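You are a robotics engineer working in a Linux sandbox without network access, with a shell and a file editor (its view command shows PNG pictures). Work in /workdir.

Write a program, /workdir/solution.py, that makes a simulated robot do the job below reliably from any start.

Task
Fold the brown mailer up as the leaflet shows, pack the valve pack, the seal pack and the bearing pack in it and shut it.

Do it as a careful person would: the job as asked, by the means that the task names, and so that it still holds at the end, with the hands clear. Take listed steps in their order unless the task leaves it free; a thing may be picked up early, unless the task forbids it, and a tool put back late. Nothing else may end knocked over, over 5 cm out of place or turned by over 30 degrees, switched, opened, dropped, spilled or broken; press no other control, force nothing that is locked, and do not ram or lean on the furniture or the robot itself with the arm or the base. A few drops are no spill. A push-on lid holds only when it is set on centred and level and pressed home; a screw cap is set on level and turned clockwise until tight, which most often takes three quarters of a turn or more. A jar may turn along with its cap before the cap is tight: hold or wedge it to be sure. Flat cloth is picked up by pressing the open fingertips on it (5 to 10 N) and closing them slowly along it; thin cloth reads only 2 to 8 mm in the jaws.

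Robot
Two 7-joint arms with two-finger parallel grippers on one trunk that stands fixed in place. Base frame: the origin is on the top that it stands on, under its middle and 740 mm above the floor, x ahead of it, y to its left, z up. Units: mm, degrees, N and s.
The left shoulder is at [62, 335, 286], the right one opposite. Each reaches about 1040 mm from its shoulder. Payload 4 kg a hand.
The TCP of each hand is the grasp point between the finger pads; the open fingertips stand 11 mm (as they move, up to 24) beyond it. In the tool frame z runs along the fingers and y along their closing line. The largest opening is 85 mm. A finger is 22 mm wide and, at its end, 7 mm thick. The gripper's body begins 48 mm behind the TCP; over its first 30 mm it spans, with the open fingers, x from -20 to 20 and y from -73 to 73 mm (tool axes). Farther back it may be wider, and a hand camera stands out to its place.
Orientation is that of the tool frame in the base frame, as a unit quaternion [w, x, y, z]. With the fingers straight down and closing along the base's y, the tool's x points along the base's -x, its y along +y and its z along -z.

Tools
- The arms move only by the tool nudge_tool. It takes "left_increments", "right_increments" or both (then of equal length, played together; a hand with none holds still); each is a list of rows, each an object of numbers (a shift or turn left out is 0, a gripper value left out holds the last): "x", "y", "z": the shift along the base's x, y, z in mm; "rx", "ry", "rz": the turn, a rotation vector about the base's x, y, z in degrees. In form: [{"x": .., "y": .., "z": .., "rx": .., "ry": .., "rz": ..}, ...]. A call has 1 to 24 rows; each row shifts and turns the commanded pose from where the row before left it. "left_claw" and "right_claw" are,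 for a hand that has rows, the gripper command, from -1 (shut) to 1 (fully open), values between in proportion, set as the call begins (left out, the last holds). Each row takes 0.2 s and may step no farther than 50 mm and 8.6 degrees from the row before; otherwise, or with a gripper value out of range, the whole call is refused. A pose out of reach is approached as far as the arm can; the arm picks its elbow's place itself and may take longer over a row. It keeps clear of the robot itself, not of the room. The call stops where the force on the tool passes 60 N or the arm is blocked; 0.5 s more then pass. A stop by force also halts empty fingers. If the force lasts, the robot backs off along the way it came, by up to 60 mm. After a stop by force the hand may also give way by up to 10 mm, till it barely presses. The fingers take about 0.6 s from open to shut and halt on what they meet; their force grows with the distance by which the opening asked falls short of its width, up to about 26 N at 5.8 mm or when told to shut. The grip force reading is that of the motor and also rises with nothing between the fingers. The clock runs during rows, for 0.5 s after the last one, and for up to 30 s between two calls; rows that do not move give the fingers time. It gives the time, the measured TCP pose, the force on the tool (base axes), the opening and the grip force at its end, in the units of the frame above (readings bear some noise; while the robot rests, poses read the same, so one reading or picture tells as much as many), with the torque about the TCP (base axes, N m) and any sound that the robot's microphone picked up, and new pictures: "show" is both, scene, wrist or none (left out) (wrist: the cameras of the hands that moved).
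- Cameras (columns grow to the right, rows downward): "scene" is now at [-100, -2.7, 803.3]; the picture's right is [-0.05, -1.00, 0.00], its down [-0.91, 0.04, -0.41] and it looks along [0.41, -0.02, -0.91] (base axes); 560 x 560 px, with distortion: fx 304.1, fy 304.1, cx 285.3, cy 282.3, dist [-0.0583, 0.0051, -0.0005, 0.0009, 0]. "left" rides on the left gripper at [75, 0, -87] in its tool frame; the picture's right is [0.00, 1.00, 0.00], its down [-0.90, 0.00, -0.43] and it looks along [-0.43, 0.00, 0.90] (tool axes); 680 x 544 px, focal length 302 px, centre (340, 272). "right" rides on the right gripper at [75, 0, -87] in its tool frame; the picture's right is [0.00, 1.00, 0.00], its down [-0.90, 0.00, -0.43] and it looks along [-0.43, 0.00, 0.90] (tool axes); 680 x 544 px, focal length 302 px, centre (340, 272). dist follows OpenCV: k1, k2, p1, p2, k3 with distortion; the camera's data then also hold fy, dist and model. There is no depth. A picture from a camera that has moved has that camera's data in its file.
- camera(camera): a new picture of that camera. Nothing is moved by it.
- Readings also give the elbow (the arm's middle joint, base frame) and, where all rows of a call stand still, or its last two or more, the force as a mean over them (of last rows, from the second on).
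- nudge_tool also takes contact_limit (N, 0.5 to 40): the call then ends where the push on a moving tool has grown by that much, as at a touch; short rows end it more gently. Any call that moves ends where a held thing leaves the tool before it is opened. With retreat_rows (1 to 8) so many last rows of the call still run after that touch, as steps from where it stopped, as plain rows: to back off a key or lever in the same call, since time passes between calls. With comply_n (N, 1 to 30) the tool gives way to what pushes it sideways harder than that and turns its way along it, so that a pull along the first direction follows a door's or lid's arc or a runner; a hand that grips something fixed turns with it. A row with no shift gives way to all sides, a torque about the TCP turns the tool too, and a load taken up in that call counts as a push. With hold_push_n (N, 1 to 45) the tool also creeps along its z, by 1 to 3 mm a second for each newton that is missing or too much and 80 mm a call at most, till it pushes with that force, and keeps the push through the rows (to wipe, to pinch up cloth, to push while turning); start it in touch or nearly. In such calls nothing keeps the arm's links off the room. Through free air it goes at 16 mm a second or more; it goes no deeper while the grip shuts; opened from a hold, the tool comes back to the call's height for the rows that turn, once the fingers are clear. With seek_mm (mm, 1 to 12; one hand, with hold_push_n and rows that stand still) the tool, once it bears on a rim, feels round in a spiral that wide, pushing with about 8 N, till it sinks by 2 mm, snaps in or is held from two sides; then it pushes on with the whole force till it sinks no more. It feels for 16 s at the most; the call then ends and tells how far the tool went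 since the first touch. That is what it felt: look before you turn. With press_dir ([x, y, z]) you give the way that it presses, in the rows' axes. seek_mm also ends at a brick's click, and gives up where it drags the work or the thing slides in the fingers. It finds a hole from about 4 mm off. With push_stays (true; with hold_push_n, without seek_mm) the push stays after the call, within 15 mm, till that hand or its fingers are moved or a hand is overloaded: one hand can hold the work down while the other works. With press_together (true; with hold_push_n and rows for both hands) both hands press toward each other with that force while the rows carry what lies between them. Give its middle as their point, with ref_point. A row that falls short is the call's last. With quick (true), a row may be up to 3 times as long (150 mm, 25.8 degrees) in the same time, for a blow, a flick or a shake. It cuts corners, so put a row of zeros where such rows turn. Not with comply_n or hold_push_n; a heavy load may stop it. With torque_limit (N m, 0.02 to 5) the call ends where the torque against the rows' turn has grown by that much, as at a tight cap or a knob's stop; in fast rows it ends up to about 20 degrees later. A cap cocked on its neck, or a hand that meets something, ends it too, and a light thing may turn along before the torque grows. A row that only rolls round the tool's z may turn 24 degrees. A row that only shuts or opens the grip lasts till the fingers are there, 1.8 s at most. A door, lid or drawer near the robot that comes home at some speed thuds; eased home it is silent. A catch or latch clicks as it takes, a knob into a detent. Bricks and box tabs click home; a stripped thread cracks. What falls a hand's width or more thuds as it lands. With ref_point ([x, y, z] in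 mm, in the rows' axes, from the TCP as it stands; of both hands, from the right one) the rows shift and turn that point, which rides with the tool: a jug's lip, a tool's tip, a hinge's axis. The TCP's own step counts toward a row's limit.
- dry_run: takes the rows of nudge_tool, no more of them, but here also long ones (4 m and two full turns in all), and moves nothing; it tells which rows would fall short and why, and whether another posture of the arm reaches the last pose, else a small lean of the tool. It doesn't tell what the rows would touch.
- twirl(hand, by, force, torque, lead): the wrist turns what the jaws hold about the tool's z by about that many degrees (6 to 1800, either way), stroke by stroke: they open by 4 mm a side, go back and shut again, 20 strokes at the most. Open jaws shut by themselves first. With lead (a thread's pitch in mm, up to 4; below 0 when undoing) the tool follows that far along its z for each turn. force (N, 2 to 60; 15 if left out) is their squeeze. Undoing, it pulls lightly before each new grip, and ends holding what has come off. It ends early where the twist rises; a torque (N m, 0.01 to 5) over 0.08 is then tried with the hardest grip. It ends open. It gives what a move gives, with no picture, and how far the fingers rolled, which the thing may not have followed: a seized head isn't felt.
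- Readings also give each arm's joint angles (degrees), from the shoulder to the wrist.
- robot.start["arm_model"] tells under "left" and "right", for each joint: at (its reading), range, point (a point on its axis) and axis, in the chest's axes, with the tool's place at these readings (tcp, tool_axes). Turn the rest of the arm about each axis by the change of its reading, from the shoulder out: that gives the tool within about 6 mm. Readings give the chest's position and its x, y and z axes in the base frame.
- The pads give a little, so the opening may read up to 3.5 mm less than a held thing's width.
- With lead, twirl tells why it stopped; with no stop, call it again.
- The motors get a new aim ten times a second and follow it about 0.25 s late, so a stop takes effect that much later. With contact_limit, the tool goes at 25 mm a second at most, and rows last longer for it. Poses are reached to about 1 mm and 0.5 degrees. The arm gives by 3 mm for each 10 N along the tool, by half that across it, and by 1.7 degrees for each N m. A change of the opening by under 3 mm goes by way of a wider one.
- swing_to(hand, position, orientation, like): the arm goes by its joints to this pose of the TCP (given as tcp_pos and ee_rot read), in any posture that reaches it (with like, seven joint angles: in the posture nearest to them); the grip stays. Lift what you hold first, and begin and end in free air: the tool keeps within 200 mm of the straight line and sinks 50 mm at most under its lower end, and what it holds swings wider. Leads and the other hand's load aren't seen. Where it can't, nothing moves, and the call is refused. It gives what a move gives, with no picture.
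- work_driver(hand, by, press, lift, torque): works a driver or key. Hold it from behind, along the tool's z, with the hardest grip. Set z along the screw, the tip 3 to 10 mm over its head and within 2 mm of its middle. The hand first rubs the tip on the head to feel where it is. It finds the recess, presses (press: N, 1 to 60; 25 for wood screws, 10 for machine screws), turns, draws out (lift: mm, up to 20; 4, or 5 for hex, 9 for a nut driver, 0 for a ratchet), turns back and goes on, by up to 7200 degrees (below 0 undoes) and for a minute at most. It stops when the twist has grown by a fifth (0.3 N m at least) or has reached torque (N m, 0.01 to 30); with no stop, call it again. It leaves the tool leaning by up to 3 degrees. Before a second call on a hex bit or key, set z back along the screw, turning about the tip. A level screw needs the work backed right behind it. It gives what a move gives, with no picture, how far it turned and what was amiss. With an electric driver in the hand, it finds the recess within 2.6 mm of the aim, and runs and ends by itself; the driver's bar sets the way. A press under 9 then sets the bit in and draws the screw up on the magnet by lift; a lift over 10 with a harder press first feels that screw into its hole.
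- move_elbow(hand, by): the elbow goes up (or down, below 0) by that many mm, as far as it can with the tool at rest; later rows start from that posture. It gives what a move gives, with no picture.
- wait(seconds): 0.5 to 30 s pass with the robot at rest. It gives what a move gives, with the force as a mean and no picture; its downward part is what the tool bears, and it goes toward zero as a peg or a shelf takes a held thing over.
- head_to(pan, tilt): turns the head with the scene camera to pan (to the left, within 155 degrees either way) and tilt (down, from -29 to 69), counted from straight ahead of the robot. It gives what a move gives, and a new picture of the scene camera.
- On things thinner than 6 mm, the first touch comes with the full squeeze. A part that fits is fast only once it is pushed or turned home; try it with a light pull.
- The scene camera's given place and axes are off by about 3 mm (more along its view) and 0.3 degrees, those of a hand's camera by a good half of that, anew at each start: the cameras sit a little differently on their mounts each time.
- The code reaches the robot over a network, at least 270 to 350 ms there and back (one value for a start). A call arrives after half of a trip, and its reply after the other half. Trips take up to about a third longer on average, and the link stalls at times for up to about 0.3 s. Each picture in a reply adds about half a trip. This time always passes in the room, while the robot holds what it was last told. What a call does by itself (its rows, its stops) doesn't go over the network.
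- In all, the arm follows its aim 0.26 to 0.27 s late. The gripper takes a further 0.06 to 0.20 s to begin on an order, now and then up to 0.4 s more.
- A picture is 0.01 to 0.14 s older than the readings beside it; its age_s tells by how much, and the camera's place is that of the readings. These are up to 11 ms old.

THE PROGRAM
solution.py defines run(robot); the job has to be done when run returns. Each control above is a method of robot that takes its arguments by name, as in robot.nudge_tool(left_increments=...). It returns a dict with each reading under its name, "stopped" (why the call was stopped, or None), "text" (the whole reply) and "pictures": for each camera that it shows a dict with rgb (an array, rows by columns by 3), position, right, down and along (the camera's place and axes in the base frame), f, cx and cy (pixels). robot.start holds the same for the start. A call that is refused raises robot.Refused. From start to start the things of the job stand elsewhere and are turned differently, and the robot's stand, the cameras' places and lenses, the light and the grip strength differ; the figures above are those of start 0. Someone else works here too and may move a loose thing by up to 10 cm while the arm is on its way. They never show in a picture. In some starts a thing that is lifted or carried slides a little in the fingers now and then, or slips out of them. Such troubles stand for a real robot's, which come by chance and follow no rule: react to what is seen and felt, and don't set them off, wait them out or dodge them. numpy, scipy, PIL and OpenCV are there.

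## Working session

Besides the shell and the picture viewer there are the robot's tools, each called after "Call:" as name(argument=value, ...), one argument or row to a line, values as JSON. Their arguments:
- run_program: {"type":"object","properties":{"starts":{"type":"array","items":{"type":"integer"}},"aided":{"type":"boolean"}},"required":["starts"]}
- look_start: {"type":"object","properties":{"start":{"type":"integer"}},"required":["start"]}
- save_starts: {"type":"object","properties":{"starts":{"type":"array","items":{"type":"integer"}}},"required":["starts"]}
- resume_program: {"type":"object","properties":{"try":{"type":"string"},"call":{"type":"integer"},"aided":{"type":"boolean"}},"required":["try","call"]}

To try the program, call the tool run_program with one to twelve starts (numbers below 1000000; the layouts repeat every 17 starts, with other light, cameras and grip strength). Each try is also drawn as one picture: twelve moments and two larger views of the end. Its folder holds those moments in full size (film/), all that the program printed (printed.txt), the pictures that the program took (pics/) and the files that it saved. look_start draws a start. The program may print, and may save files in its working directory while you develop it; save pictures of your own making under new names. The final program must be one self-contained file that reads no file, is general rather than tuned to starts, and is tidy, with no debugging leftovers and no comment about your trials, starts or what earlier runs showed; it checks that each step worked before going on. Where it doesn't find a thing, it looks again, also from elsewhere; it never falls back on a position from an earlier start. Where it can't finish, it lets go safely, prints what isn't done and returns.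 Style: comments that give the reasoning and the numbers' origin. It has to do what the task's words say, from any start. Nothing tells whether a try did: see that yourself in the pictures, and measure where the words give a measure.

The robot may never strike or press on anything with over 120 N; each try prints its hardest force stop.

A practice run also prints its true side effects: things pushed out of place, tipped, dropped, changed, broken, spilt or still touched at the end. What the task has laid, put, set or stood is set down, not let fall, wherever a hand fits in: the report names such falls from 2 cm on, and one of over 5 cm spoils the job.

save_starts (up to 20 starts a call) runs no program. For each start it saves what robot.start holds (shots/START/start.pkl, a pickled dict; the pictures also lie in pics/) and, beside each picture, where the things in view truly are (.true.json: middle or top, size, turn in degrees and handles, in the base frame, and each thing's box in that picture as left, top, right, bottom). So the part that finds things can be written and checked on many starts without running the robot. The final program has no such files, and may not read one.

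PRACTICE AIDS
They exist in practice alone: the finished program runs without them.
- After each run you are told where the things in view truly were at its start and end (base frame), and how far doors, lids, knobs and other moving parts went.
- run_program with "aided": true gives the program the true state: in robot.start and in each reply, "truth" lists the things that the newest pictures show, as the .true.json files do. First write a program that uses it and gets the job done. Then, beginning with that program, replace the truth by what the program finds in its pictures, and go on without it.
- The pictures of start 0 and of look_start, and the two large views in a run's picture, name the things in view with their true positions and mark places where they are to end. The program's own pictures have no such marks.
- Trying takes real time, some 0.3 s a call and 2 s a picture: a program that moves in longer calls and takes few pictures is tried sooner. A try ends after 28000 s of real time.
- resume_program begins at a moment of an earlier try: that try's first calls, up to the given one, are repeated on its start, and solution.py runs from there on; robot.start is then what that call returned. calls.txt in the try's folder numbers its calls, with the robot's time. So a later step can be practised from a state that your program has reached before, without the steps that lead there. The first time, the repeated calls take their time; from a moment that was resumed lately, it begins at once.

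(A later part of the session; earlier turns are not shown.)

```bash
cd /workdir; cat dev/rig.py
```

```text
# Roughly how many mm the hand's farthest part moves for a degree of each joint.
JOINT_MM = np.array([8, 9, 0, 8, 5, 5, 2])
# With its wrist bent by fewer degrees than this, an arm strays fast and unforeseeably from its planned posture.
NEARLY_STRAIGHT = 42


class Trouble(Exception):
    """A step did not work and cannot be put right."""


class Slip(Trouble):
    """A move went wrong; after a new look it may be tried again."""


def increments(poses):
    rows = []
    for a, b in zip(poses, poses[1:]):
        values = np.concatenate([b[0] - a[0], Rotation.from_matrix(b[1] @ a[1].T).as_rotvec(degrees=True)])
        rows.append(dict(zip(("x", "y", "z", "rx", "ry", "rz"), values.round(5).tolist())))
    return rows


class Rig:
    """Both arms: keeps their commanded poses, plays paths and plans free moves."""

    def __init__(self, robot):
        self.robot, self.reply = robot, robot.start
        self.arms = {h: Arm(robot.start, h) for h in HANDS}
        self.aim = {h: self.commanded(h) for h in HANDS}
        self.opening = {h: 85.0 for h in HANDS}
        self.obstacles = [post_gap]
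        self.pressing, self.gripping, self.laden = set(), set(), set()
        self.clicks = 0

    # -- readings

    def pose(self, hand):
        w, x, y, z = self.reply[hand + "_ee_rot"]
        return np.array(self.reply[hand + "_tcp_pos"], float), Rotation.from_quat([x, y, z, w]).as_matrix()

    def point(self, hand, part):
        place, axes = self.pose(hand)
        return place + axes @ np.asarray(part, float)

    def force(self, hand):
        return np.array(self.reply[hand + "_contact_force"], float)

    def commanded(self, hand):
        """Where the hand is aimed: a load pushes it back by 0.3 mm a newton along the tool and half that across it."""
        place, axes = self.pose(hand)
        force = self.force(hand) @ axes
        return place - axes @ (force * (0.15, 0.15, 0.3)) * (np.linalg.norm(force) > 3), axes

    def width(self, hand):
        return self.reply[hand + "_gripper_width"]

    def angles(self, hand):
        return np.array(self.reply[hand + "_joint angles"], float)

    def joint_places(self, hand):
        return self.arms[hand].chain(self.angles(hand))[0][:7]

    def picture(self, camera):
        return self.robot.camera(camera=camera)["pictures"][camera]

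    def turn_head(self, pan, tilt):
        self.reply = self.robot.head_to(pan=float(pan), tilt=float(tilt))
        return self.reply["pictures"]["scene"]

    def wait(self, seconds):
        self.reply = self.robot.wait(seconds=seconds)

    # -- plain moves

    def play(self, paths, grip=None, step=45.0, swivel=8.0, rest=0, **options):
        """Run the hands through their poses side by side. Tells what stopped them, if anything did."""
        hands = list(paths)
        rows, at = [], {h: self.aim[h] for h in hands}
        for k in range(max(map(len, paths.values()))):
            goal = {h: paths[h][min(k, len(paths[h]) - 1)] for h in hands}
            n = int(max(1, *np.ceil([np.divide(gap(at[h], goal[h]), (step, swivel)).max() - 1e-6 for h in hands])))
            rows += [{h: between(at[h], goal[h], t / n) for h in hands} for t in range(1, n + 1)]
            at = goal
        rows += rows[-1:] * rest
        self.opening.update(grip or {})
        self.pressing -= set(hands)
        claws = {h + "_claw": float(np.clip(mm / 42.5 - 1, -1, 1)) for h, mm in (grip or {}).items()}
        while rows:
            steps = {h: increments([self.aim[h]] + [row[h] for row in rows[:24]]) for h in hands}
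            self.reply = self.robot.nudge_tool(**{h + "_increments": steps[h] for h in hands}, **claws, **options)
            self.clicks += self.reply["text"].count("click")
            why = self.reply["stopped"] or "out of reach" * ("out of reach" in self.reply["text"])
            self.aim.update({h: self.commanded(h) if why or "hold_push_n" in options else rows[:24][-1][h] for h in hands})
            # Card that slips from between open fingers also counts as a held thing that is lost.
            if "left the tool" in why and not self.gripping & set(hands):
                done = int(re.search(r"row (\d+)", why)[1])
                return self.play({h: [row[h] for row in rows[done:] or rows[-1:]] for h in hands}, **options)
            if why:
                return why
            del rows[:24]
        return ""

    def move(self, hand, poses, grip=None, **options):
        return self.play({hand: poses}, None if grip is None else {hand: grip}, **options)

    def stroke(self, hand, poses, grip=None, **options):
        """A move that nothing should stop."""
        if why := self.move(hand, poses, grip, **options):
            raise Slip(why)

    def settle(self, hand):
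        """In free air the reading is the truth: the next rows then make up for what the arm is off by."""
        self.aim[hand] = self.pose(hand)

    def press(self, hand, newtons, way, shift=0):
        """Press this way, and keep pressing while the other hand works."""
        self.move(hand, [shifted(self.aim[hand], shift)], rest=4, hold_push_n=newtons, push_stays=True, press_dir=way.tolist())
        self.pressing.add(hand)

    def brace(self, hand, newtons, way, against=0):
        """An arm that presses also pushes sideways, by up to 17 N. Shift it, at 1.5 N a mm, till it only leans against this push."""
        for _ in range(2):
            wrong = (self.force(hand) + newtons * way - against) * (1, 1, 0)
            if np.linalg.norm(wrong) > 4.5:
                self.press(hand, newtons, way, wrong / 1.5)

    def lift_off(self, hand, mm=13):
        """A pressing hand is aimed 12 mm or more into the table and would drag the card along: it lifts straight up first."""
        for _ in range(3):
            self.aim[hand] = self.commanded(hand)
            self.move(hand, [shifted(self.pose(hand), mm * W)])
            if np.linalg.norm(self.force(hand)) < 3:
                break
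        self.settle(hand)

    def raise_elbow(self, hand, within=60):
        """The elbow wanders as the hand moves; the plans assume it at its highest."""
        arm = self.arms[hand]
        for least in (within, 90):
            off = arm.elbow(arm.joints(self.pose(hand))) - self.reply[hand + "_elbow"]
            if np.linalg.norm(off) > least:
                with contextlib.suppress(self.robot.Refused):
                    self.reply = self.robot.move_elbow(hand=hand, by=float(max(off[2], 0) + 25))

    def take_posture(self, hand, within, room=np.inf):
        """Swing to the posture that the plans assume, unless all joints are within so many degrees of it or the tool lacks the room."""
        arm, (place, axes), now = self.arms[hand], self.pose(hand), self.angles(hand)
        joints = arm.joints((place, axes))
        first, middle, last = (arm.chain(angles)[0][-1] for angles in np.linspace(now, joints, 3))
        if abs(wrap(joints - now)).max() > within and np.linalg.norm(middle - (first + last) / 2) < room:
            x, y, z, w = Rotation.from_matrix(axes).as_quat().tolist()
            with contextlib.suppress(self.robot.Refused):
                self.reply = self.robot.swing_to(hand=hand, position=place.tolist(), orientation=[w, x, y, z], like=joints.tolist())
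                self.settle(hand)

    # -- planning

    def survey(self, hand, path, opening):
        """Room (mm) to the joint limits and the fixed things at each pose of a stacked path, and the arm's balls."""
        arm = self.arms[hand]
        q = arm.joints(path)
        room, balls = arm.slack(q), arm.balls(path, q, opening)
        for obstacle in self.obstacles:
            room = np.minimum(room, (obstacle(balls[..., 6:, :3]) - balls[..., 6:, 3]).min(-1))
        # The hand and its camera against both arms' feet and shoulders.
        for foot in self.arms.values():
            off = balls[..., 20:, :3] - foot.shoulder
            off[..., 2] = np.maximum(off[..., 2], 0)
            room = np.minimum(room, (np.linalg.norm(off, axis=-1) - balls[..., 20:, 3] - 55).min(-1))
        return room, balls

    def margins(self, hand, path, opening, other, cloud):
        """At each pose of a stacked path: room for the arm, its gap to the other arm, two to the cloud, one to the table."""
        room, balls = self.survey(hand, path, opening)
        gaps = np.array([hand_and_jaws_gap(pose, opening, cloud) for pose in zip(*path)])
        if hand in self.laden:
            # A pack lies within 48 mm of the fingertips.
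            gaps[:, 1] = cdist(path[0] + path[1] @ END, cloud).min(1) - 48
        return np.column_stack([room, ball_gap(balls, other), gaps, hand_corners(path, opening)[..., 2].min(1)])

    def free_path(self, hand, start, goal, other, cloud, opening):
        """A way that clears the card, the room and the other arm; None if none is found."""
        arm, ends = self.arms[hand], stack([start, goal])
        at_ends = np.vstack([self.margins(hand, stack([end]), opening, other, cloud) for end in (start, goal)]) - 2.5
        if at_ends[1, 1] < -2.5:
            return None

        def free(path, tight=True):
            """How many poses in a row are clear. The two ends are given, so less is asked near them."""
            away = cdist(path[0], ends[0])[..., None]
            more = np.maximum(0.15 * (away - 45), 0.4 * (away - 10) * (0, 0, 1, 1, 0) * (not tight))
            least = np.minimum((at_ends + np.maximum(more, 0)).min(1), (10, 15, 15, 15, 35))
            return np.argmin([*(self.margins(hand, path, opening, other, cloud) >= least).all(1), False])

        @functools.cache
        def way_out(end, height):
            pose = (start, goal)[end]
            for mm in (0, 60, 140):
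                out = drawn(pose, mm)
                path = refine([pose, out, shifted(out, max(0, height - out[0][2]) * W)], 15, 8)
                if free(stack(path)) == len(path):
                    return path

        def advance(a, b, tight=True):
            """The clear part of the straight way between two sets of joint angles, and whether that is all of it."""
            line = np.linspace(a, b, 2 + int(np.abs((b - a) * JOINT_MM).sum() / 25))
            count = 0
            for k in range(0, len(line), 8):
                count += free(arm.pose(line[k:k + 8]), tight)
                if count < min(k + 8, len(line)):
                    break
            return line[:max(count, 1)], count == len(line)

        # As a person would: out, up, across and down. The arm cuts corners by some 10 mm, so tight ways come last.
        for tight, height in itertools.product((False, True), (0, 120, 160, 200, 290, 360)):
            if (up := way_out(0, height)) and (down := way_out(1, height)):
                line, whole = advance(arm.joints(up[-1]), arm.joints(down[-1]), tight)
                if whole:
                    return thin(up + list(zip(*arm.pose(line))) + down[::-1])
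        line = detour(arm, *arm.joints(ends), advance)
        return None if line is None else thin([start, *zip(*arm.pose(line)), goal])

    def can_carry(self, hand, start, goal, other, cloud):
        """Whether there is a way for a hand with a pack in it while the other hand is at that pose."""
        self.laden.add(hand)
        path = self.free_path(hand, start, goal, self.survey(OTHER[hand], stack([other]), 85)[1], cloud, 60)
        self.laden.remove(hand)
        return path is not None

    def route(self, goals, cloud, grip):
        """Moves that bring one hand or both through free air to their goals; None if there are none."""
        wide = {h: max(self.opening[h], grip.get(h, 0), round(self.width(h)) * (h in self.laden)) for h in HANDS}
        balls = lambda h, path: self.survey(h, stack(path), wide[h])[1]
        for legs in self.orders(goals):
            at, paths = {h: self.pose(h) for h in HANDS}, []
            at.update({h: shifted(at[h], 13 * W) for h, _ in legs if h in self.pressing})
            for h, goal in legs:
                path = self.free_path(h, at[h], goal, balls(OTHER[h], [at[OTHER[h]]]), cloud, wide[h])
                if path is None:
                    break
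                at[h] = goal
                paths.append((h, path))
            else:
                break
        else:
            return None
        moves = []
        while paths:
            (a, one), *paths = paths
            moves.append({a: one[1:]})
            if paths and paths[0][0] != a:
                b, two = paths[0]
                first, second = balls(a, one), balls(b, two)
                # Start the second arm as early as it stays clear of the first.
                for wait in range(0, len(one), 2):
                    if all(ball_gap(first[min(k, len(one) - 1)], second[min(k - wait, len(two) - 1)]) > 15
                           for k in range(wait + 1, len(one) + 1)):
                        moves[-1][b] = (two[:1] * wait + two)[1:]
                        del paths[0]
                        break
        return moves

    def leeway(self, elbows):
        """How far an elbow may stray from these places: its housing is 65 mm round, and 35 mm are to spare."""
        return np.clip(np.min([obstacle(elbows) for obstacle in self.obstacles], 0) - 100, 35, 80)

    def leg(self, hand, path):
        """How many of these poses the arm can take before its elbow strays too far or its wrist is nearly straight."""
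        arm, poses = self.arms[hand], [self.aim[hand], *path[:24]]
        planned, readings = arm.elbow(arm.joints(stack(poses))), arm.drift(self.angles(hand), increments(poses))
        stray = np.linalg.norm([arm.chain(angles)[0][3] for angles in readings] - planned, axis=1)
        fine = (stray < np.maximum(self.leeway(planned), stray[0] + 20)) & (abs(readings[:, 5]) > 8)
        fine &= np.cumsum(abs(readings[:, 5]) < NEARLY_STRAIGHT - 10) < 5
        return 24 if fine[1:].all() else max(1, np.argmin(fine[1:]))

    def mend_posture(self, hand):
        """Lifting the elbow keeps the tool still but stops some 50 mm short, which a nearly straight wrist cannot afford.

        A swing is exact, but may go round the other arm if that is close."""
        balls = [self.survey(h, stack([self.pose(h)]), self.opening[h])[1] for h in HANDS]
        swing = self.arms[hand].joints(self.pose(hand))[5] < NEARLY_STRAIGHT and ball_gap(*balls)[0] > 50
        if swing:
            self.take_posture(hand, 10, 6)
        self.raise_elbow(hand, 0.6 * self.leeway(self.joint_places(hand)[3:4])[0])
        if swing:
            self.take_posture(hand, 10, 8)
        if self.pose(hand)[0][2] > 250 and not self.laden:
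            self.take_posture(hand, 90)

    def follow(self, moves, grip):
        """False if the robot itself ended the way early, as it does when an elbow has strayed toward the other arm."""
        for paths in moves:
            for h in paths:
                if h in self.pressing:
                    self.lift_off(h)
                self.raise_elbow(h, 100)
            ahead = paths
            while ahead:
                count = min(self.leg(h, path) for h, path in ahead.items())
                stopped = self.play({h: path[:count] for h, path in ahead.items()}, {h: mm for h, mm in grip.items() if h in ahead})
                for h in ahead:
                    self.mend_posture(h)
                if re.search("force|blocked|left the tool", stopped):
                    raise Slip(stopped)
                if stopped:
                    return False
                ahead = {h: path[count:] for h, path in ahead.items() if path[count:]}
            for h in paths:
                self.settle(h)
        return True

    def right_wrist(self, hand, cloud):
        """A wrist that has passed through straight is bent the other way and soon meets its stops.

        The hand goes up to where it can swing back, and straight up at first, as that turns the wrist least."""
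        place, axes = self.pose(hand)
        for high in ((place * (1, 1, 0) + 290 * W, axes), self.parked(hand)):
            if high and self.angles(hand)[5] < 0:
                self.follow(self.route({hand: high}, cloud, {}) or [], {})

    def go(self, goals, cloud, grip=None):
        """Route and follow. False if there is no way."""
        for _ in range(3):
            for hand in set(goals) - self.gripping:
                self.right_wrist(hand, cloud)
            moves = self.route(goals, cloud, grip or {})
            if moves is None:
                return False
            if self.follow(moves, grip or {}):
                return True
            for hand in set(HANDS) - self.pressing - (self.gripping - self.laden):
                self.raise_elbow(hand, 25)
        return False

    def orders(self, goals):
        """Orders in which the hands can go: directly, or with one of them drawn back first."""
        yield from itertools.permutations(goals.items())
        for h in HANDS:
            if (h not in self.pressing | self.gripping or h in goals) and (aside := self.parked(h)):
                rest = [(o, pose) for o, pose in goals.items() if o != h]
                yield [(h, aside), *rest, *([(h, goals[h])] if h in goals else [])]

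    def overhead(self, hand, bearing, far=400, height=290):
        """Pointing down, the camera outermost; the bearing counts from its own shoulder, away from the other arm.

        Any nearer, the upper arm would stand upright, and there the arm may change its posture."""
        shoulder = self.arms[hand].shoulder
        out = heading(bearing * np.sign(shoulder[1]))
        return shoulder * (1, 1, 0) + far * out + height * W, frame(-W, out)

    def parked(self, hand, busy=None):
        return next(self.asides(hand, busy), None)

    def asides(self, hand, busy):
        """Poses high up and out of the way of the room and of the balls that the other arm will fill."""
        arm = self.arms[hand]
        for bearing in (-13, 20, 50, -40, 80, 120):
            joints = arm.joints(self.overhead(hand, bearing))
            joints[6] = np.clip(arm.joints(self.aim[hand])[6], -100, 100)
            room, balls = self.survey(hand, arm.pose(joints[None]), 85)
            if room[0] > 10 and (busy is None or ball_gap(balls, busy)[0] > 20):
                yield arm.pose(joints)


def detour(arm, start, goal, advance):
    """Joint angles round what is in the way: random trees grow from both ends till they meet, then corners are cut."""
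    dice = np.random.default_rng(0)
    trees = [[[start]], [[goal]]]

    def grow(tree, aim):
        way = min(tree, key=lambda way: np.abs((way[-1] - aim) * JOINT_MM).sum())
        line, whole = advance(way[-1], aim)
        if len(line) > 1:
            tree.append(way + [line[-1]])
        return way + [line[-1]], whole

    for k in range(300):
        own, far = trees[k % 2], trees[1 - k % 2]
        place, axes = arm.pose(own[dice.integers(len(own))][-1])
        swivel = Rotation.from_rotvec(dice.normal(0, dice.uniform(0, 0.4), 3)).as_matrix()
        place = place + dice.normal(0, 110, 3) + max(300 - place[2], 0) * W * dice.uniform(0, 1.2)
        count = len(own)
        out, _ = grow(own, arm.joints((place, swivel @ axes)))
        if len(own) == count:
            continue
        back, whole = grow(far, out[-1])
        if whole:
            corners = (out + back[::-1])[::1 if k % 2 == 0 else -1]
            lines = []
            while len(corners) > 1:
                n = next((n for n in range(len(corners) - 1, 1, -1) if advance(corners[0], corners[n])[1]), 1)
                lines.append(np.linspace(corners[0], corners[n], 30))
                corners = corners[n:]
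            return np.vstack(lines)


def thin(path):
    """Drop poses from a fine path so that the rest are about one full row apart."""
    out, last = [path[0]], 0
    for k in range(1, len(path) - 1):
        shift, angle = gap(out[-1], path[k + 1])
        extra = sum(gap(a, b)[0] for a, b in zip(path[last:k + 1], path[last + 1:])) - shift
        if shift > 45 or angle > 8 or extra > 3:
            out.append(path[k])
            last = k
    return out + [path[-1]]
```

```bash
cd /workdir; cat dev/job.py | head -330
```

```text
# ----------------------------------------------------------------- the job

def split(items, *lengths):
    cuts = np.cumsum(lengths).tolist()
    return [items[a:b] for a, b in zip((0, *cuts), (*cuts, None))]


def bent_apart(one, other, panels):
    """How far these panels' corners lie from where they are in the other state, in the mailer frame."""
    return max((np.linalg.norm(one.on(name, PANEL_POINTS[name]) - other.on(name, PANEL_POINTS[name]), axis=1).max()
                for name in panels), default=0)


# The front wall can be gripped from 40 degrees on; the back wall counts as raised from 55.
RAISED = {"front": 40, "back": 55}


class Job:
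    def __init__(self, robot):
        self.rig = Rig(robot)
        self.scene = Scene(self.rig)
        self.chooser = self.work = self.hold = self.taken = self.before = self.stuck = None

    # -- what all steps share

    def holds_so(self, hand, hold):
        """Whether the hand is holding just so already. An overload ends its press."""
        return (hand in self.rig.pressing and self.rig.force(hand)[2] > hold.newtons / 2
                and max(gap(self.hold.poses[-1], hold.poses[-1])) < 0.5)

    def approach(self, step):
        """Bring one hand to the start of the best plan that it can get to, and the other over the place to hold."""
        rig, box = self.rig, self.scene.box
        for way in self.chooser.pairings(step, box, self.holds_so)[:8]:
            helper = OTHER[way.hand]
            goals = {way.hand: box.place(way.plan.poses[0])}
            if not self.holds_so(helper, way.hold):
                goals[helper] = box.place(way.hold.poses[0])
            self.let_go(goals)
            if rig.go(goals, self.scene.cloud(), {way.hand: way.plan.opening, helper: way.hold.opening}):
                return way
        self.stuck = step
        raise Slip("the arms find no way to work together")

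    def hold_down(self, hand, hold):
        rig, box = self.rig, self.scene.box
        for pose, jaws in zip(hold.poses[1:], hold.jaws[1:]):
            rig.stroke(hand, [box.place(pose)], jaws, step=15)
        if hold.opening and not hold.jaws[-1]:
            self.check_card(hand)
        way = -W if hold.push is None else box.axes @ hold.push
        rig.press(hand, hold.newtons, way)
        if hold.newtons > 30:
            rig.brace(hand, hold.newtons, way)
        self.hold = hold
        if self.holds_so(hand, hold):
            self.scene.expect(hold.folds)

    def begin(self, make, *part):
        """Get ready for a step; gives the working hand, its plan and its path.

        The step is planned anew if a look from close by shows the mailer to lie otherwise."""
        scene = self.scene
        for _ in range(3):
            planned = scene.box
            step = make(planned, *part)
            way = self.approach(step)
            off = apart(planned, scene.look())
            if off > 40:
                raise Slip("the mailer lies elsewhere")
            if off < 12 and bent_apart(planned, scene.box, step.folds) < 6:
                break
        if OTHER[way.hand] not in self.rig.pressing:
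            self.hold_down(OTHER[way.hand], way.hold)
            scene.look()
        self.check_hold(way.hand)
        self.before = scene.box
        scene.expect(step.folds)
        return way.hand, way.plan, [scene.box.place(pose) for pose in way.plan.poses]

    def check_hold(self, hand):
        if not self.holds_so(OTHER[hand], self.hold):
            raise Slip("the other hand has lost its hold")

    def check_card(self, hand):
        """Card reads about 3 mm in the jaws."""
        self.rig.gripping.add(hand)
        if not 1 < self.rig.width(hand) < 6:
            raise Slip("the fingers missed the card")

    def take(self, hand, pose):
        rig = self.rig
        rig.stroke(hand, [pose], step=25)
        rig.move(hand, [pose], 0)
        # A slanting panel can wedge itself with its edge on a pad; it comes free as the hand draws back.
        if 5 < rig.width(hand) < 14:
            rig.move(hand, [drawn(rig.pose(hand), 2)], rest=2)
        self.check_card(hand)

    def let_go(self, hands=HANDS):
        rig = self.rig
        for hand in rig.gripping & set(hands):
            rig.gripping.discard(hand)
            at = rig.pose(hand)
            rig.move(hand, [at] * 2 + [drawn(at, 45)], GRIP_JAWS + 8)

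    def attempt(self, action, *part):
        """Do an action, as far as it goes, and look what came of it."""
        try:
            self.put_back()
            action(*part)
        except Slip:
            self.let_go()
        self.scene.look()
        if self.scene.in_doubt:
            self.stand_back()
            self.scene.look()
        return self.scene.box

    def stand_back(self):
        self.let_go()
        with contextlib.suppress(Slip):
            self.scene.park()

    def put_back(self):
        """Once the long walls stand, a mailer that has left the work place is drawn back to it by its front wall.

        If the arms found no way to do a step, the work place shifts to where that step is easier."""
        rig, scene, planned = self.rig, self.scene, self.scene.box
        stuck, self.stuck = self.stuck, None
        if not self.work or lid_down(planned) > 20:
            return
        easier = stuck and self.chooser.easier_place(stuck, planned, self.work)
        self.work = easier or self.work
        if not easier and apart(planned, self.work) < 35:
            return
        ways = [Pairing(0, hand, plan) for plan in grips([planned], "front") for hand in HANDS]
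        if tow := self.chooser.tow(planned, self.work, ways, AT_A_PINCH):
            hand, (approach, grip) = tow.grip.hand, tow.grip.plan.poses
            self.let_go()
            if (rig.go({hand: planned.place(approach), OTHER[hand]: tow.aside}, scene.cloud(), {hand: GRIP_JAWS})
                    and apart(planned, scene.look()) < 6):
                self.take(hand, scene.box.place(grip))
                self.drag(tow)
                self.let_go()
                scene.look()

    def insist(self, panel, aim, least, action, *part):
        """Repeat an action till the panel rests at the aim; in the end the least will do."""
        for _ in range(4):
            if self.attempt(action, *part).folds[panel] >= aim:
                return
        if self.scene.box.folds[panel] < least:
            raise Trouble("a panel does not stay folded")

    # -- front and back walls

    def raise_long_walls(self):
        scene = self.scene
        scene.survey()
        self.chooser = Chooser(self.rig, scene.room)
        work, tip = self.chooser.places(scene.box)
        for _ in range(14):
            if not any(scene.box.folds.values()):
                self.clear_way(work, tip)
            box = scene.box
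            tipped = box.folds["back"] > RAISED["back"]
            if tipped and apart(box, work) < 20:
                self.work = work
                return self.insist("front", 72, 62, self.overfold)
            if box.folds["front"] > RAISED["front"]:
                self.attempt(self.haul, None if tipped else tip, work)
            elif tipped or box.folds["front"] or self.chooser.direct_way(box, tip):
                self.attempt(self.prise, "front")
            else:
                self.attempt(self.swing, tip)
        raise Trouble("the long walls do not come up")

    def swing(self, goal):
        found = self.chooser.swing(self.scene.box, goal)
        if not found:
            raise Trouble("there is no room to work on the mailer")
        pivot, angle, _ = found
        hand, _, path = self.begin(swinging, pivot, angle)
        self.scene.box = swung(self.scene.box, pivot, angle)
        self.rig.stroke(hand, path[1:], step=15)

    def prise(self, panel):
        """The finger comes down lightly on the table, and is pushed on against the edge till it has its bite."""
        rig = self.rig
        hand, plan, (_, low, *path) = self.begin(prising_up, panel)
        push, deeper = self.scene.box.axes @ plan.push, 0
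        rig.brace(OTHER[hand], self.hold.newtons, -W, 0.45 * BITE_N * push)
        rig.stroke(hand, [low], rest=1)
        bearing, height = rig.force(hand)[2], min(rig.point(hand, END + corner)[2] for corner in FINGERTIP)
        lift = (bearing - 2.5) / 3 if bearing > 1.5 else -np.clip(height + 0.5, 0.5, 2.5)
        *arc, off = [shifted(pose, lift * W) for pose in path]
        for _ in range(4):
            rig.stroke(hand, [shifted(arc[0], deeper * push)], step=6, rest=2)
            # Friction on the table is no part of the bite.
            missing = BITE_N + rig.force(hand) @ push + 0.5 * max(rig.force(hand)[2], 0)
            if abs(missing) < 3.5 or self.before.folds[panel] >= 6:
                break
            deeper += np.clip(missing / 1.5, -3, 5)
        else:
            if missing > BITE_N / 2:
                rig.move(hand, [shifted(low, 15 * W)])
                raise Slip("no edge was felt")
        rig.stroke(hand, [shifted(pose, deeper * max(cos(angle), 0) * push) for pose, angle in zip(arc, PRISED)])
        rig.stroke(hand, [off])

    def haul(self, tip, work):
        """With the front wall in hand: to the tipping place, the floor tipped, on to the work place; as far as one grip serves."""
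        rig, scene, chooser = self.rig, self.scene, self.chooser
        planned = scene.box
        for tow in chooser.hauls(planned, tip, work):
            hand, poses = tow.grip.hand, tow.grip.plan.poses
            if rig.go({hand: planned.place(poses[0]), OTHER[hand]: tow.aside}, scene.cloud(), {hand: CARRY_JAWS}):
                break
        else:
            raise Trouble("no arm can move the mailer")
        if apart(planned, scene.look()) > 12:
            return
        scene.expect({"front": CARRIED})
        self.take(hand, scene.box.place(poses[1]))
        # The wall's edge sticks on a pad as the jaws draw it upright, so the grip ends up to 6 mm short.
        short = np.clip(rig.pose(hand)[0][2] - poses[1][0][2], 0, 8) * W @ poses[1][1]
        poses = [shifted(pose, pose[1] @ short) for pose in poses]
        tow = tow._replace(grip=tow.grip._replace(plan=tow.grip.plan._replace(poses=poses)))
        try:
            self.drag(tow)
            if tow.grip.hold:
                self.tip_floor(tow.grip)
                tow = chooser.tow(scene.box, work, [tow.grip], AT_A_PINCH)
                if tow and rig.go({OTHER[hand]: tow.aside}, scene.cloud()):
                    self.drag(tow)
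        finally:
            scene.expect({"front": 58})
        _, bending, easing, _ = split(self.in_hand(hand, poses), 2, 4, 3)
        rig.stroke(hand, bending, rest=8)
        rig.stroke(hand, easing)
        self.let_go()

    def in_hand(self, hand, poses):
        """The path of a grip on the front wall, shifted to where the hand has it now."""
        path = [self.scene.box.place(pose) for pose in poses]
        return [shifted(pose, (self.rig.aim[hand][0] - path[1][0]) * (1, 1, 0)) for pose in path]

    def drag(self, tow):
        """The wall is lifted by 1 mm on the way, which eases the friction."""
        path = [state.place(tow.grip.plan.poses[1]) for state in tow.way]
        self.scene.box = self.scene.box.moved(tow.way[-1].x, tow.way[-1].y, tow.way[-1].yaw)
        self.rig.stroke(tow.grip.hand, [shifted(pose, W) for pose in path[1:]] + path[-1:], step=25)

    def tip_floor(self, grip):
        """The other hand holds the back wall flat till the floor stands upright.

        From there the floor itself pins the crease to the table, as a strut
        with 14 N, and can go on to 141 degrees."""
        rig, scene, hand, helper = self.rig, self.scene, grip.hand, OTHER[grip.hand]
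        if not rig.go({helper: scene.look().place(grip.hold.poses[0])}, scene.cloud(), {helper: 0}):
            raise Slip("the other hand cannot get to the lid")
        box = scene.look()
        self.hold_down(helper, grip.hold)
        _, up, over, back = split(self.in_hand(hand, grip.plan.poses), 2 + len(LEFT_OFF), len(TIP_UP), len(TIP_OVER))
        scene.expect(self.chooser.tipping.folds)
        rig.stroke(hand, up + [shifted(up[-1], -3.5 * W)], rest=2)
        sink = 3.5 + np.clip((14 - rig.force(hand)[2]) / 3.3, -2, 3)
        rig.stroke(hand, [shifted(up[-1], -sink * W)])
        upright = tipping_states(box)[len(TIP_UP) - 1]
        if not any(rig.go({helper: aside}, upright.to_base(upright.points())) for aside in self.chooser.waits(box, grip)):
            rig.stroke(hand, up[::-1] + back[-1:])
            raise Slip("the other hand cannot leave the lid")
        rig.stroke(hand, [shifted(pose, -sink * share * W) for pose, share in zip(over, (1, 0.8, 0.5, 0, 0, 0))])
        rig.wait(CREEP)
        rig.stroke(hand, back)
        scene.expect({"front": CARRIED}, LOCKED * 2)
        scene.look()

    def overfold(self):
        hand, _, path = self.begin(overfolding)
        self.rig.stroke(hand, path[1:-4], rest=12)
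        self.rig.stroke(hand, path[-4:])

    # -- ears and side walls

    def fold_ears(self):
        for ear in EARS:
            self.insist(ear, 70, 58, self.fold_ear, ear)

    def fold_ear(self, ear):
        # It may have been bent back against something as its wall rose.
        self.scene.doubts[ear] = MOVED
        hand, _, path = self.begin(ear_folding, ear)
        self.scene.doubts[PANELS[ear][0]] = MOVED / 3
        try:
            self.rig.stroke(hand, path[1:-3], rest=3)
            self.rig.stroke(hand, path[-3:])
        except Slip:
            self.scene.expect({ear: 45})
            self.rig.move(hand, [drawn(self.rig.pose(hand), 50)])
            raise

    def raise_outer_walls(self):
        for s in (1, -1):
            self.raise_outer_wall(s)

    def raise_outer_wall(self, s):
        """The outer wall is lifted by the inner one, which can be gripped once it stands at 40 degrees to the table."""
        for _ in range(6):
            if sum(self.scene.box.folds[name, s] for name in ("outer", "top", "inner")) < 40:
                self.attempt(self.prise, ("inner", s))
            elif self.attempt(self.bend, outer_lifting, s).folds["outer", s] >= 38:
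                return
        if self.scene.box.folds["outer", s] < 28:
            raise Trouble("an outer wall does not stay up")

    def bend(self, make, *part):
        """Grip an end panel, take it round, wait a moment and ease it back."""
        hand, _, path = self.begin(make, *part)
        self.take(hand, path[1])
        self.check_hold(hand)
        self.rig.stroke(hand, path[2:-3], rest=3)
        self.rig.stroke(hand, path[-3:])
        self.let_go([hand])

    def roll_inner_walls(self):
        """A side that gives trouble is put off, as the box is held otherwise for the other one."""
```

```bash
cd /workdir; cat dev/job.py | tail -n +331
```

```text
        sides = [1, -1]
        for _ in range(5):
            s = sides.pop(0)
            if not self.roll_inner_wall(s):
                sides.append(s)
            if not sides:
                return
        raise Trouble("an inner wall does not stay in its slots")

    def roll_inner_wall(self, s):
        """Each of a wall's two tabs clicks home. Failing the clicks, a wall that stays upright by itself is locked too."""
        self.rig.clicks = 0
        for _ in range(3):
            if self.scene.box.folds["outer", s] < 25:
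                self.raise_outer_wall(s)
            upright = self.attempt(self.roll, s).folds["outer", s] > 82
            if self.rig.clicks >= 2 or upright and self.seems_locked(s):
                return True
        return False

    def seems_locked(self, s):
        """Whether the wall, seen with the hands out of the way, looks as it does when locked."""
        scene = self.scene
        self.stand_back()
        box, doubts = scene.look(), dict(scene.doubts)
        if box.folds["outer", s] > 82:
            self.expect_locked(s)
            scene.look()
            if not scene.in_doubt:
                return True
        scene.box, scene.doubts = box, doubts
        return False

    def expect_locked(self, s):
        self.scene.expect(UPRIGHT | {"back": 87} | {ear: min(self.scene.box.folds[ear], 100) for ear in EARS}, 3)
        self.scene.expect(side_folds(s, 90, 180) | {ear: 90 for ear in EARS if ear[1] == s}, LOCKED)

    def roll(self, s):
        rig, scene = self.rig, self.scene
        free = scene.box
        # The other hand may have brushed these walls.
        scene.doubts |= {("outer", s): MOVED, ("inner", s): MOVED}
        hand, _, path = self.begin(rolling, s)
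        helper, scene.box = OTHER[hand], self.before
        if min(scene.box.folds[name] for name in UPRIGHT) < 80:
            self.let_walls_out(helper, free)
            raise Slip("the long walls were not drawn upright")
        _, bending, closing, (*pinching, pinch) = split(path, 1, len(BENDING) + 1, len(CLOSING) - 1)
        level = rig.pose(helper)[0][2]
        try:
            for poses, jaws in [(bending, None), (closing, None), *(([pose] * 2, jaws) for pose, jaws in zip(pinching, ROLL_JAWS[1:]))]:
                rig.stroke(hand, poses, jaws, step=15)
                if level - rig.pose(helper)[0][2] > 8:
                    raise Slip("the box has slipped from under the other hand")
                if np.linalg.norm(rig.force(hand)) > 25 or rig.width(hand) > rig.opening[hand] + 9:
                    raise Slip("the inner wall has caught on something")
            if not free.rolled():
                # From 91 degrees on, the long walls' corners would catch the side wall's top: the ears are let go.
                rig.move(helper, [shifted(rig.pose(helper), mm * W) for mm in (2, 4, 6)], rig.width(helper) + 15)
            for _ in range(3):
                if self.press_home(hand, pinch):
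                    break
                rig.move(hand, [shifted(pinch, 2 * W)] * 2, ROLL_JAWS[-2])
        finally:
            # A wall that is not locked springs open, and would wedge itself between jaws of 67 mm or less.
            at, (jaws, rows) = rig.pose(hand), (rig.width(hand) + 16, 2) if rig.clicks >= 2 else (85, 6)
            rig.move(hand, [shifted(at, 4 * W)] * rows + [shifted(at, 80 * W - 12 * free.axes[:, 1])], jaws)
            if rig.clicks >= 2:
                self.expect_locked(s)
            else:
                scene.expect(side_folds(s, 55, 100))
                self.let_walls_out(helper, free)

    def let_walls_out(self, hand, free):
        """The hand on the ears goes back the way it came, so that it drags none of them along."""
        if not free.rolled():
            for pose, jaws in list(zip(self.hold.poses, self.hold.jaws))[-2::-1]:
                self.rig.move(hand, [shifted(self.scene.box.place(pose), 3 * W)], jaws, step=15)
            self.scene.expect({name: free.folds[name] for name in self.hold.folds})

    def press_home(self, hand, pinch):
        """Only a full pinch brings the tabs over their slots, but it also jams them: the jaws ease while the palm presses."""
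        rig = self.rig
        rig.stroke(hand, [pinch] * 2, 0)
        if not 7 < rig.width(hand) < 14 or rig.force(hand)[2] > 28:
            raise Slip("the jaws did not close on the three layers of card")
        for jaws in (0, 6, 9.5):
            rig.move(hand, [rig.aim[hand]], jaws, rest=6, hold_push_n=45, press_dir=[0, 0, -1])
        return rig.clicks >= 2

    # -- packs

    def clear_way(self, work, tip):
        """Set packs aside that the card would sweep along, or that lie where the hands will work."""
        scene = self.scene
        box = scene.box
        way = self.chooser.direct_way(box, tip) or (self.chooser.swing(box, tip) or [[]])[-1]
        self.taken = swept_by([box, *way, *towed(tip, work)], 12) | swept_by([work.folded({"back": 90})], 40)
        for name in list(scene.packs) * 3:
            if name in scene.packs and read(self.taken, scene.packs[name].points()).any():
                with contextlib.suppress(Slip):
                    self.carry(name, self.spare_places)
                if name not in scene.packs:
                    scene.search(name)
                scene.look()

    def spare_places(self, name):
        others = [pack.footprint(15) for other, pack in self.scene.packs.items() if other != name]
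        return self.chooser.spare_places(self.scene.packs[name], self.taken | painted(others))

    def berths(self, name):
        return [berth(self.scene.box, name, self.scene.packs[name].size[1])]

    def pack_all(self):
        for name in BERTHS:
            self.pack(name)

    def pack(self, name):
        """A pack that no arm can both grip and set in its berth is first moved to where it can be gripped upright."""
        scene = self.scene
        for _ in range(7):
            if name not in scene.packs and not scene.search(name):
                raise Trouble(f"the {name} is nowhere in sight and in reach")
            if stowed(scene.packs[name], scene.box):
                del scene.packs[name]
                return
            with contextlib.suppress(Slip):
                self.put_back()
                if not (self.carry(name, self.berths) or self.carry(name, self.spare_places)):
                    scene.rule_out(name)
        raise Trouble(f"the {name} could not be brought into the box")

    def reach_over(self, name, targets):
        """Hover over a pack and see it from there; gives the hand, its grasp and the target, or None if no arm can move it."""
        rig, scene = self.rig, self.scene
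        for _ in range(4):
            pack = scene.packs[name]
            for hand, grasp, target in self.chooser.carries(pack, targets(name), scene.box)[:8]:
                over, above = (shifted(within(pose, grasp.poses[0]), HOVER * W) for pose in (pack.pose(), target))
                aside = rig.parked(OTHER[hand], rig.survey(hand, stack([over, above]), grasp.opening)[1])
                if (aside and rig.can_carry(hand, over, above, aside, scene.cloud(without=name))
                        and rig.go({hand: over, OTHER[hand]: aside}, scene.cloud(), {hand: grasp.opening})):
                    break
            else:
                return None
            seen = scene.search(name, pack)
            if not seen:
                break
            # A pack looks the same from both ends.
            spin = wrap(2 * (seen.yaw - pack.yaw)) / 2
            scene.packs[name] = seen._replace(yaw=pack.yaw + spin)
            if seen.size == pack.size and abs(spin) < 15 and np.linalg.norm(within(seen.pose(), grasp.poses[0])[0] - rig.pose(hand)[0] + HOVER * W) < 25:
                return hand, grasp, target
        raise Slip(f"the {name} was lost from sight")

    def carry(self, name, targets):
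        """Move a pack to one of these targets. False if no arm can."""
        rig, scene = self.rig, self.scene
        if not (found := self.reach_over(name, targets)):
            return False
        hand, grasp, target = found
        pack, width = scene.packs.pop(name), grasp.jaws[0]
        take = within(pack.pose(), grasp.poses[0])

        def check():
            if abs(rig.width(hand) - width) > 8:
                raise Slip(f"the {name} is not in the hand")

        def bring(place, in_box):
            if not rig.go({hand: shifted(within(place, grasp.poses[0]), HOVER * W)}, scene.cloud()):
                raise Slip(f"there is no way for the {name}")
            if in_box:
                berth_in_box = scene.box.local(place)
                place = scene.look().place(berth_in_box)
            down = within(place, grasp.poses[0])
            rig.stroke(hand, [shifted(down, 68 * W)])
            check()
            if not self.lower(hand, down[0][2]):
                rig.move(hand, [shifted(down, HOVER * W)])
                raise Slip(f"the {name} does not get down to its place")
            rig.laden.discard(hand)
            # Where it was set down as planned, it need not be looked for.
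            if rig.width(hand) > 12:
                (x, y, _), axes = place
                scene.packs[name] = pack._replace(x=x, y=y, yaw=np.degrees(np.arctan2(axes[1, 0], axes[0, 0])))

        try:
            rig.stroke(hand, [shifted(take, 28 * W)], step=30)
            rig.stroke(hand, [take], step=5, contact_limit=6)
            rig.move(hand, [take] * 2, 0)
            rig.gripping.add(hand)
            rig.laden.add(hand)
            check()
            rig.stroke(hand, [shifted(take, HOVER * W)], step=30)
            check()
            try:
                bring(target, targets == self.berths)
            except Slip:
                check()
                bring(pack.pose(), False)
        finally:
            if hand in rig.laden and rig.width(hand) > 12:
                self.lower(hand)
            rig.gripping.discard(hand)
            rig.laden.discard(hand)
            at = rig.pose(hand)
            rig.move(hand, [at] * 2 + [shifted(drawn(at, 25), 60 * W)], width + 10)
        return True

    def lower(self, hand, level=np.inf):
        """Lower what the hand holds till it bears on something. False if that is more than a pack's height over the level."""
        rig = self.rig
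        for _ in range(2):
            height = rig.point(hand, reach(rig.width(hand)) * W)[2]
            if rig.move(hand, [shifted(rig.aim[hand], (2 - height) * W)], step=5, contact_limit=3) == "out of reach":
                rig.raise_elbow(hand, 0)
            elif rig.pose(hand)[0][2] < level + 22:
                return True
        return False

    # -- the lid

    def fold_flaps(self):
        for s in (1, -1):
            self.insist(("wing", s), 81, 72, self.fold_wing, s)
        self.insist("tuck", 45, 35, self.bend, tuck_folding)

    def fold_wing(self, s):
        """The finger goes on till the crease resists, and waits there while the card creeps."""
        rig = self.rig
        hand, _, path = self.begin(wing_folding, s)
        rig.stroke(hand, path[1:-3])
        rig.move(hand, [shifted(path[-4], -10 * self.before.axes @ self.before.panel("lid")[0][:, 2])], step=2, contact_limit=3.5)
        rig.wait(CREEP)
        rig.stroke(hand, path[-3:])

    def shut_lid(self):
        """With its tuck flap outside the front wall the lid springs back to 60 degrees or less, so one that stays lower has it inside."""
        for _ in range(8):
            down = lid_down(self.scene.box)
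            if down > 85:
                return
            if down < 30:
                self.attempt(self.push_lid)
            elif down < 68:
                self.attempt(self.shut)
            else:
                self.attempt(self.push_lid, 94, 91)
        raise Trouble("the lid does not stay shut")

    def push_lid(self, *angles):
        rig = self.rig
        hand, _, path = self.begin(lid_lowering, *angles)
        try:
            for poses, rest in zip(split(path[1:-2], 3, 3), (0, 0, 10)):
                self.check_hold(hand)
                rig.stroke(hand, poses, step=15, rest=rest, contact_limit=12)
            rig.stroke(hand, path[-2:])
        except Slip:
            rig.move(hand, [shifted(rig.pose(hand), 20 * W)])
            raise

    def shut(self):
        rig = self.rig
        hand, _, path = self.begin(shutting)
        bending, entering, closing = split(path, 8, 2)
        try:
            rig.stroke(hand, bending, step=15)
            self.check_hold(hand)
            rig.stroke(hand, entering, contact_limit=8)
            rig.stroke(hand, closing, step=15, rest=5)
        finally:
            rig.move(hand, [shifted(rig.pose(hand), 60 * W)], step=12)


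STAGES = [("raise the front and back walls", Job.raise_long_walls), ("fold the ears in", Job.fold_ears),
          ("raise the outer walls", Job.raise_outer_walls), ("roll the inner walls into their slots", Job.roll_inner_walls),
          ("pack the three packs", Job.pack_all), ("fold the lid's wings and tuck flap", Job.fold_flaps),
          ("shut the lid", Job.shut_lid)]


def run(robot):
    job = Job(robot)
    for k, (_, stage) in enumerate(STAGES):
        try:
            stage(job)
        except (Trouble, robot.Refused) as why:
            print(f"Stopped: {why}. Not done: " + "; ".join(name for name, _ in STAGES[k:]) + ".")
            break
    if job.scene.box:
        job.stand_back()
```

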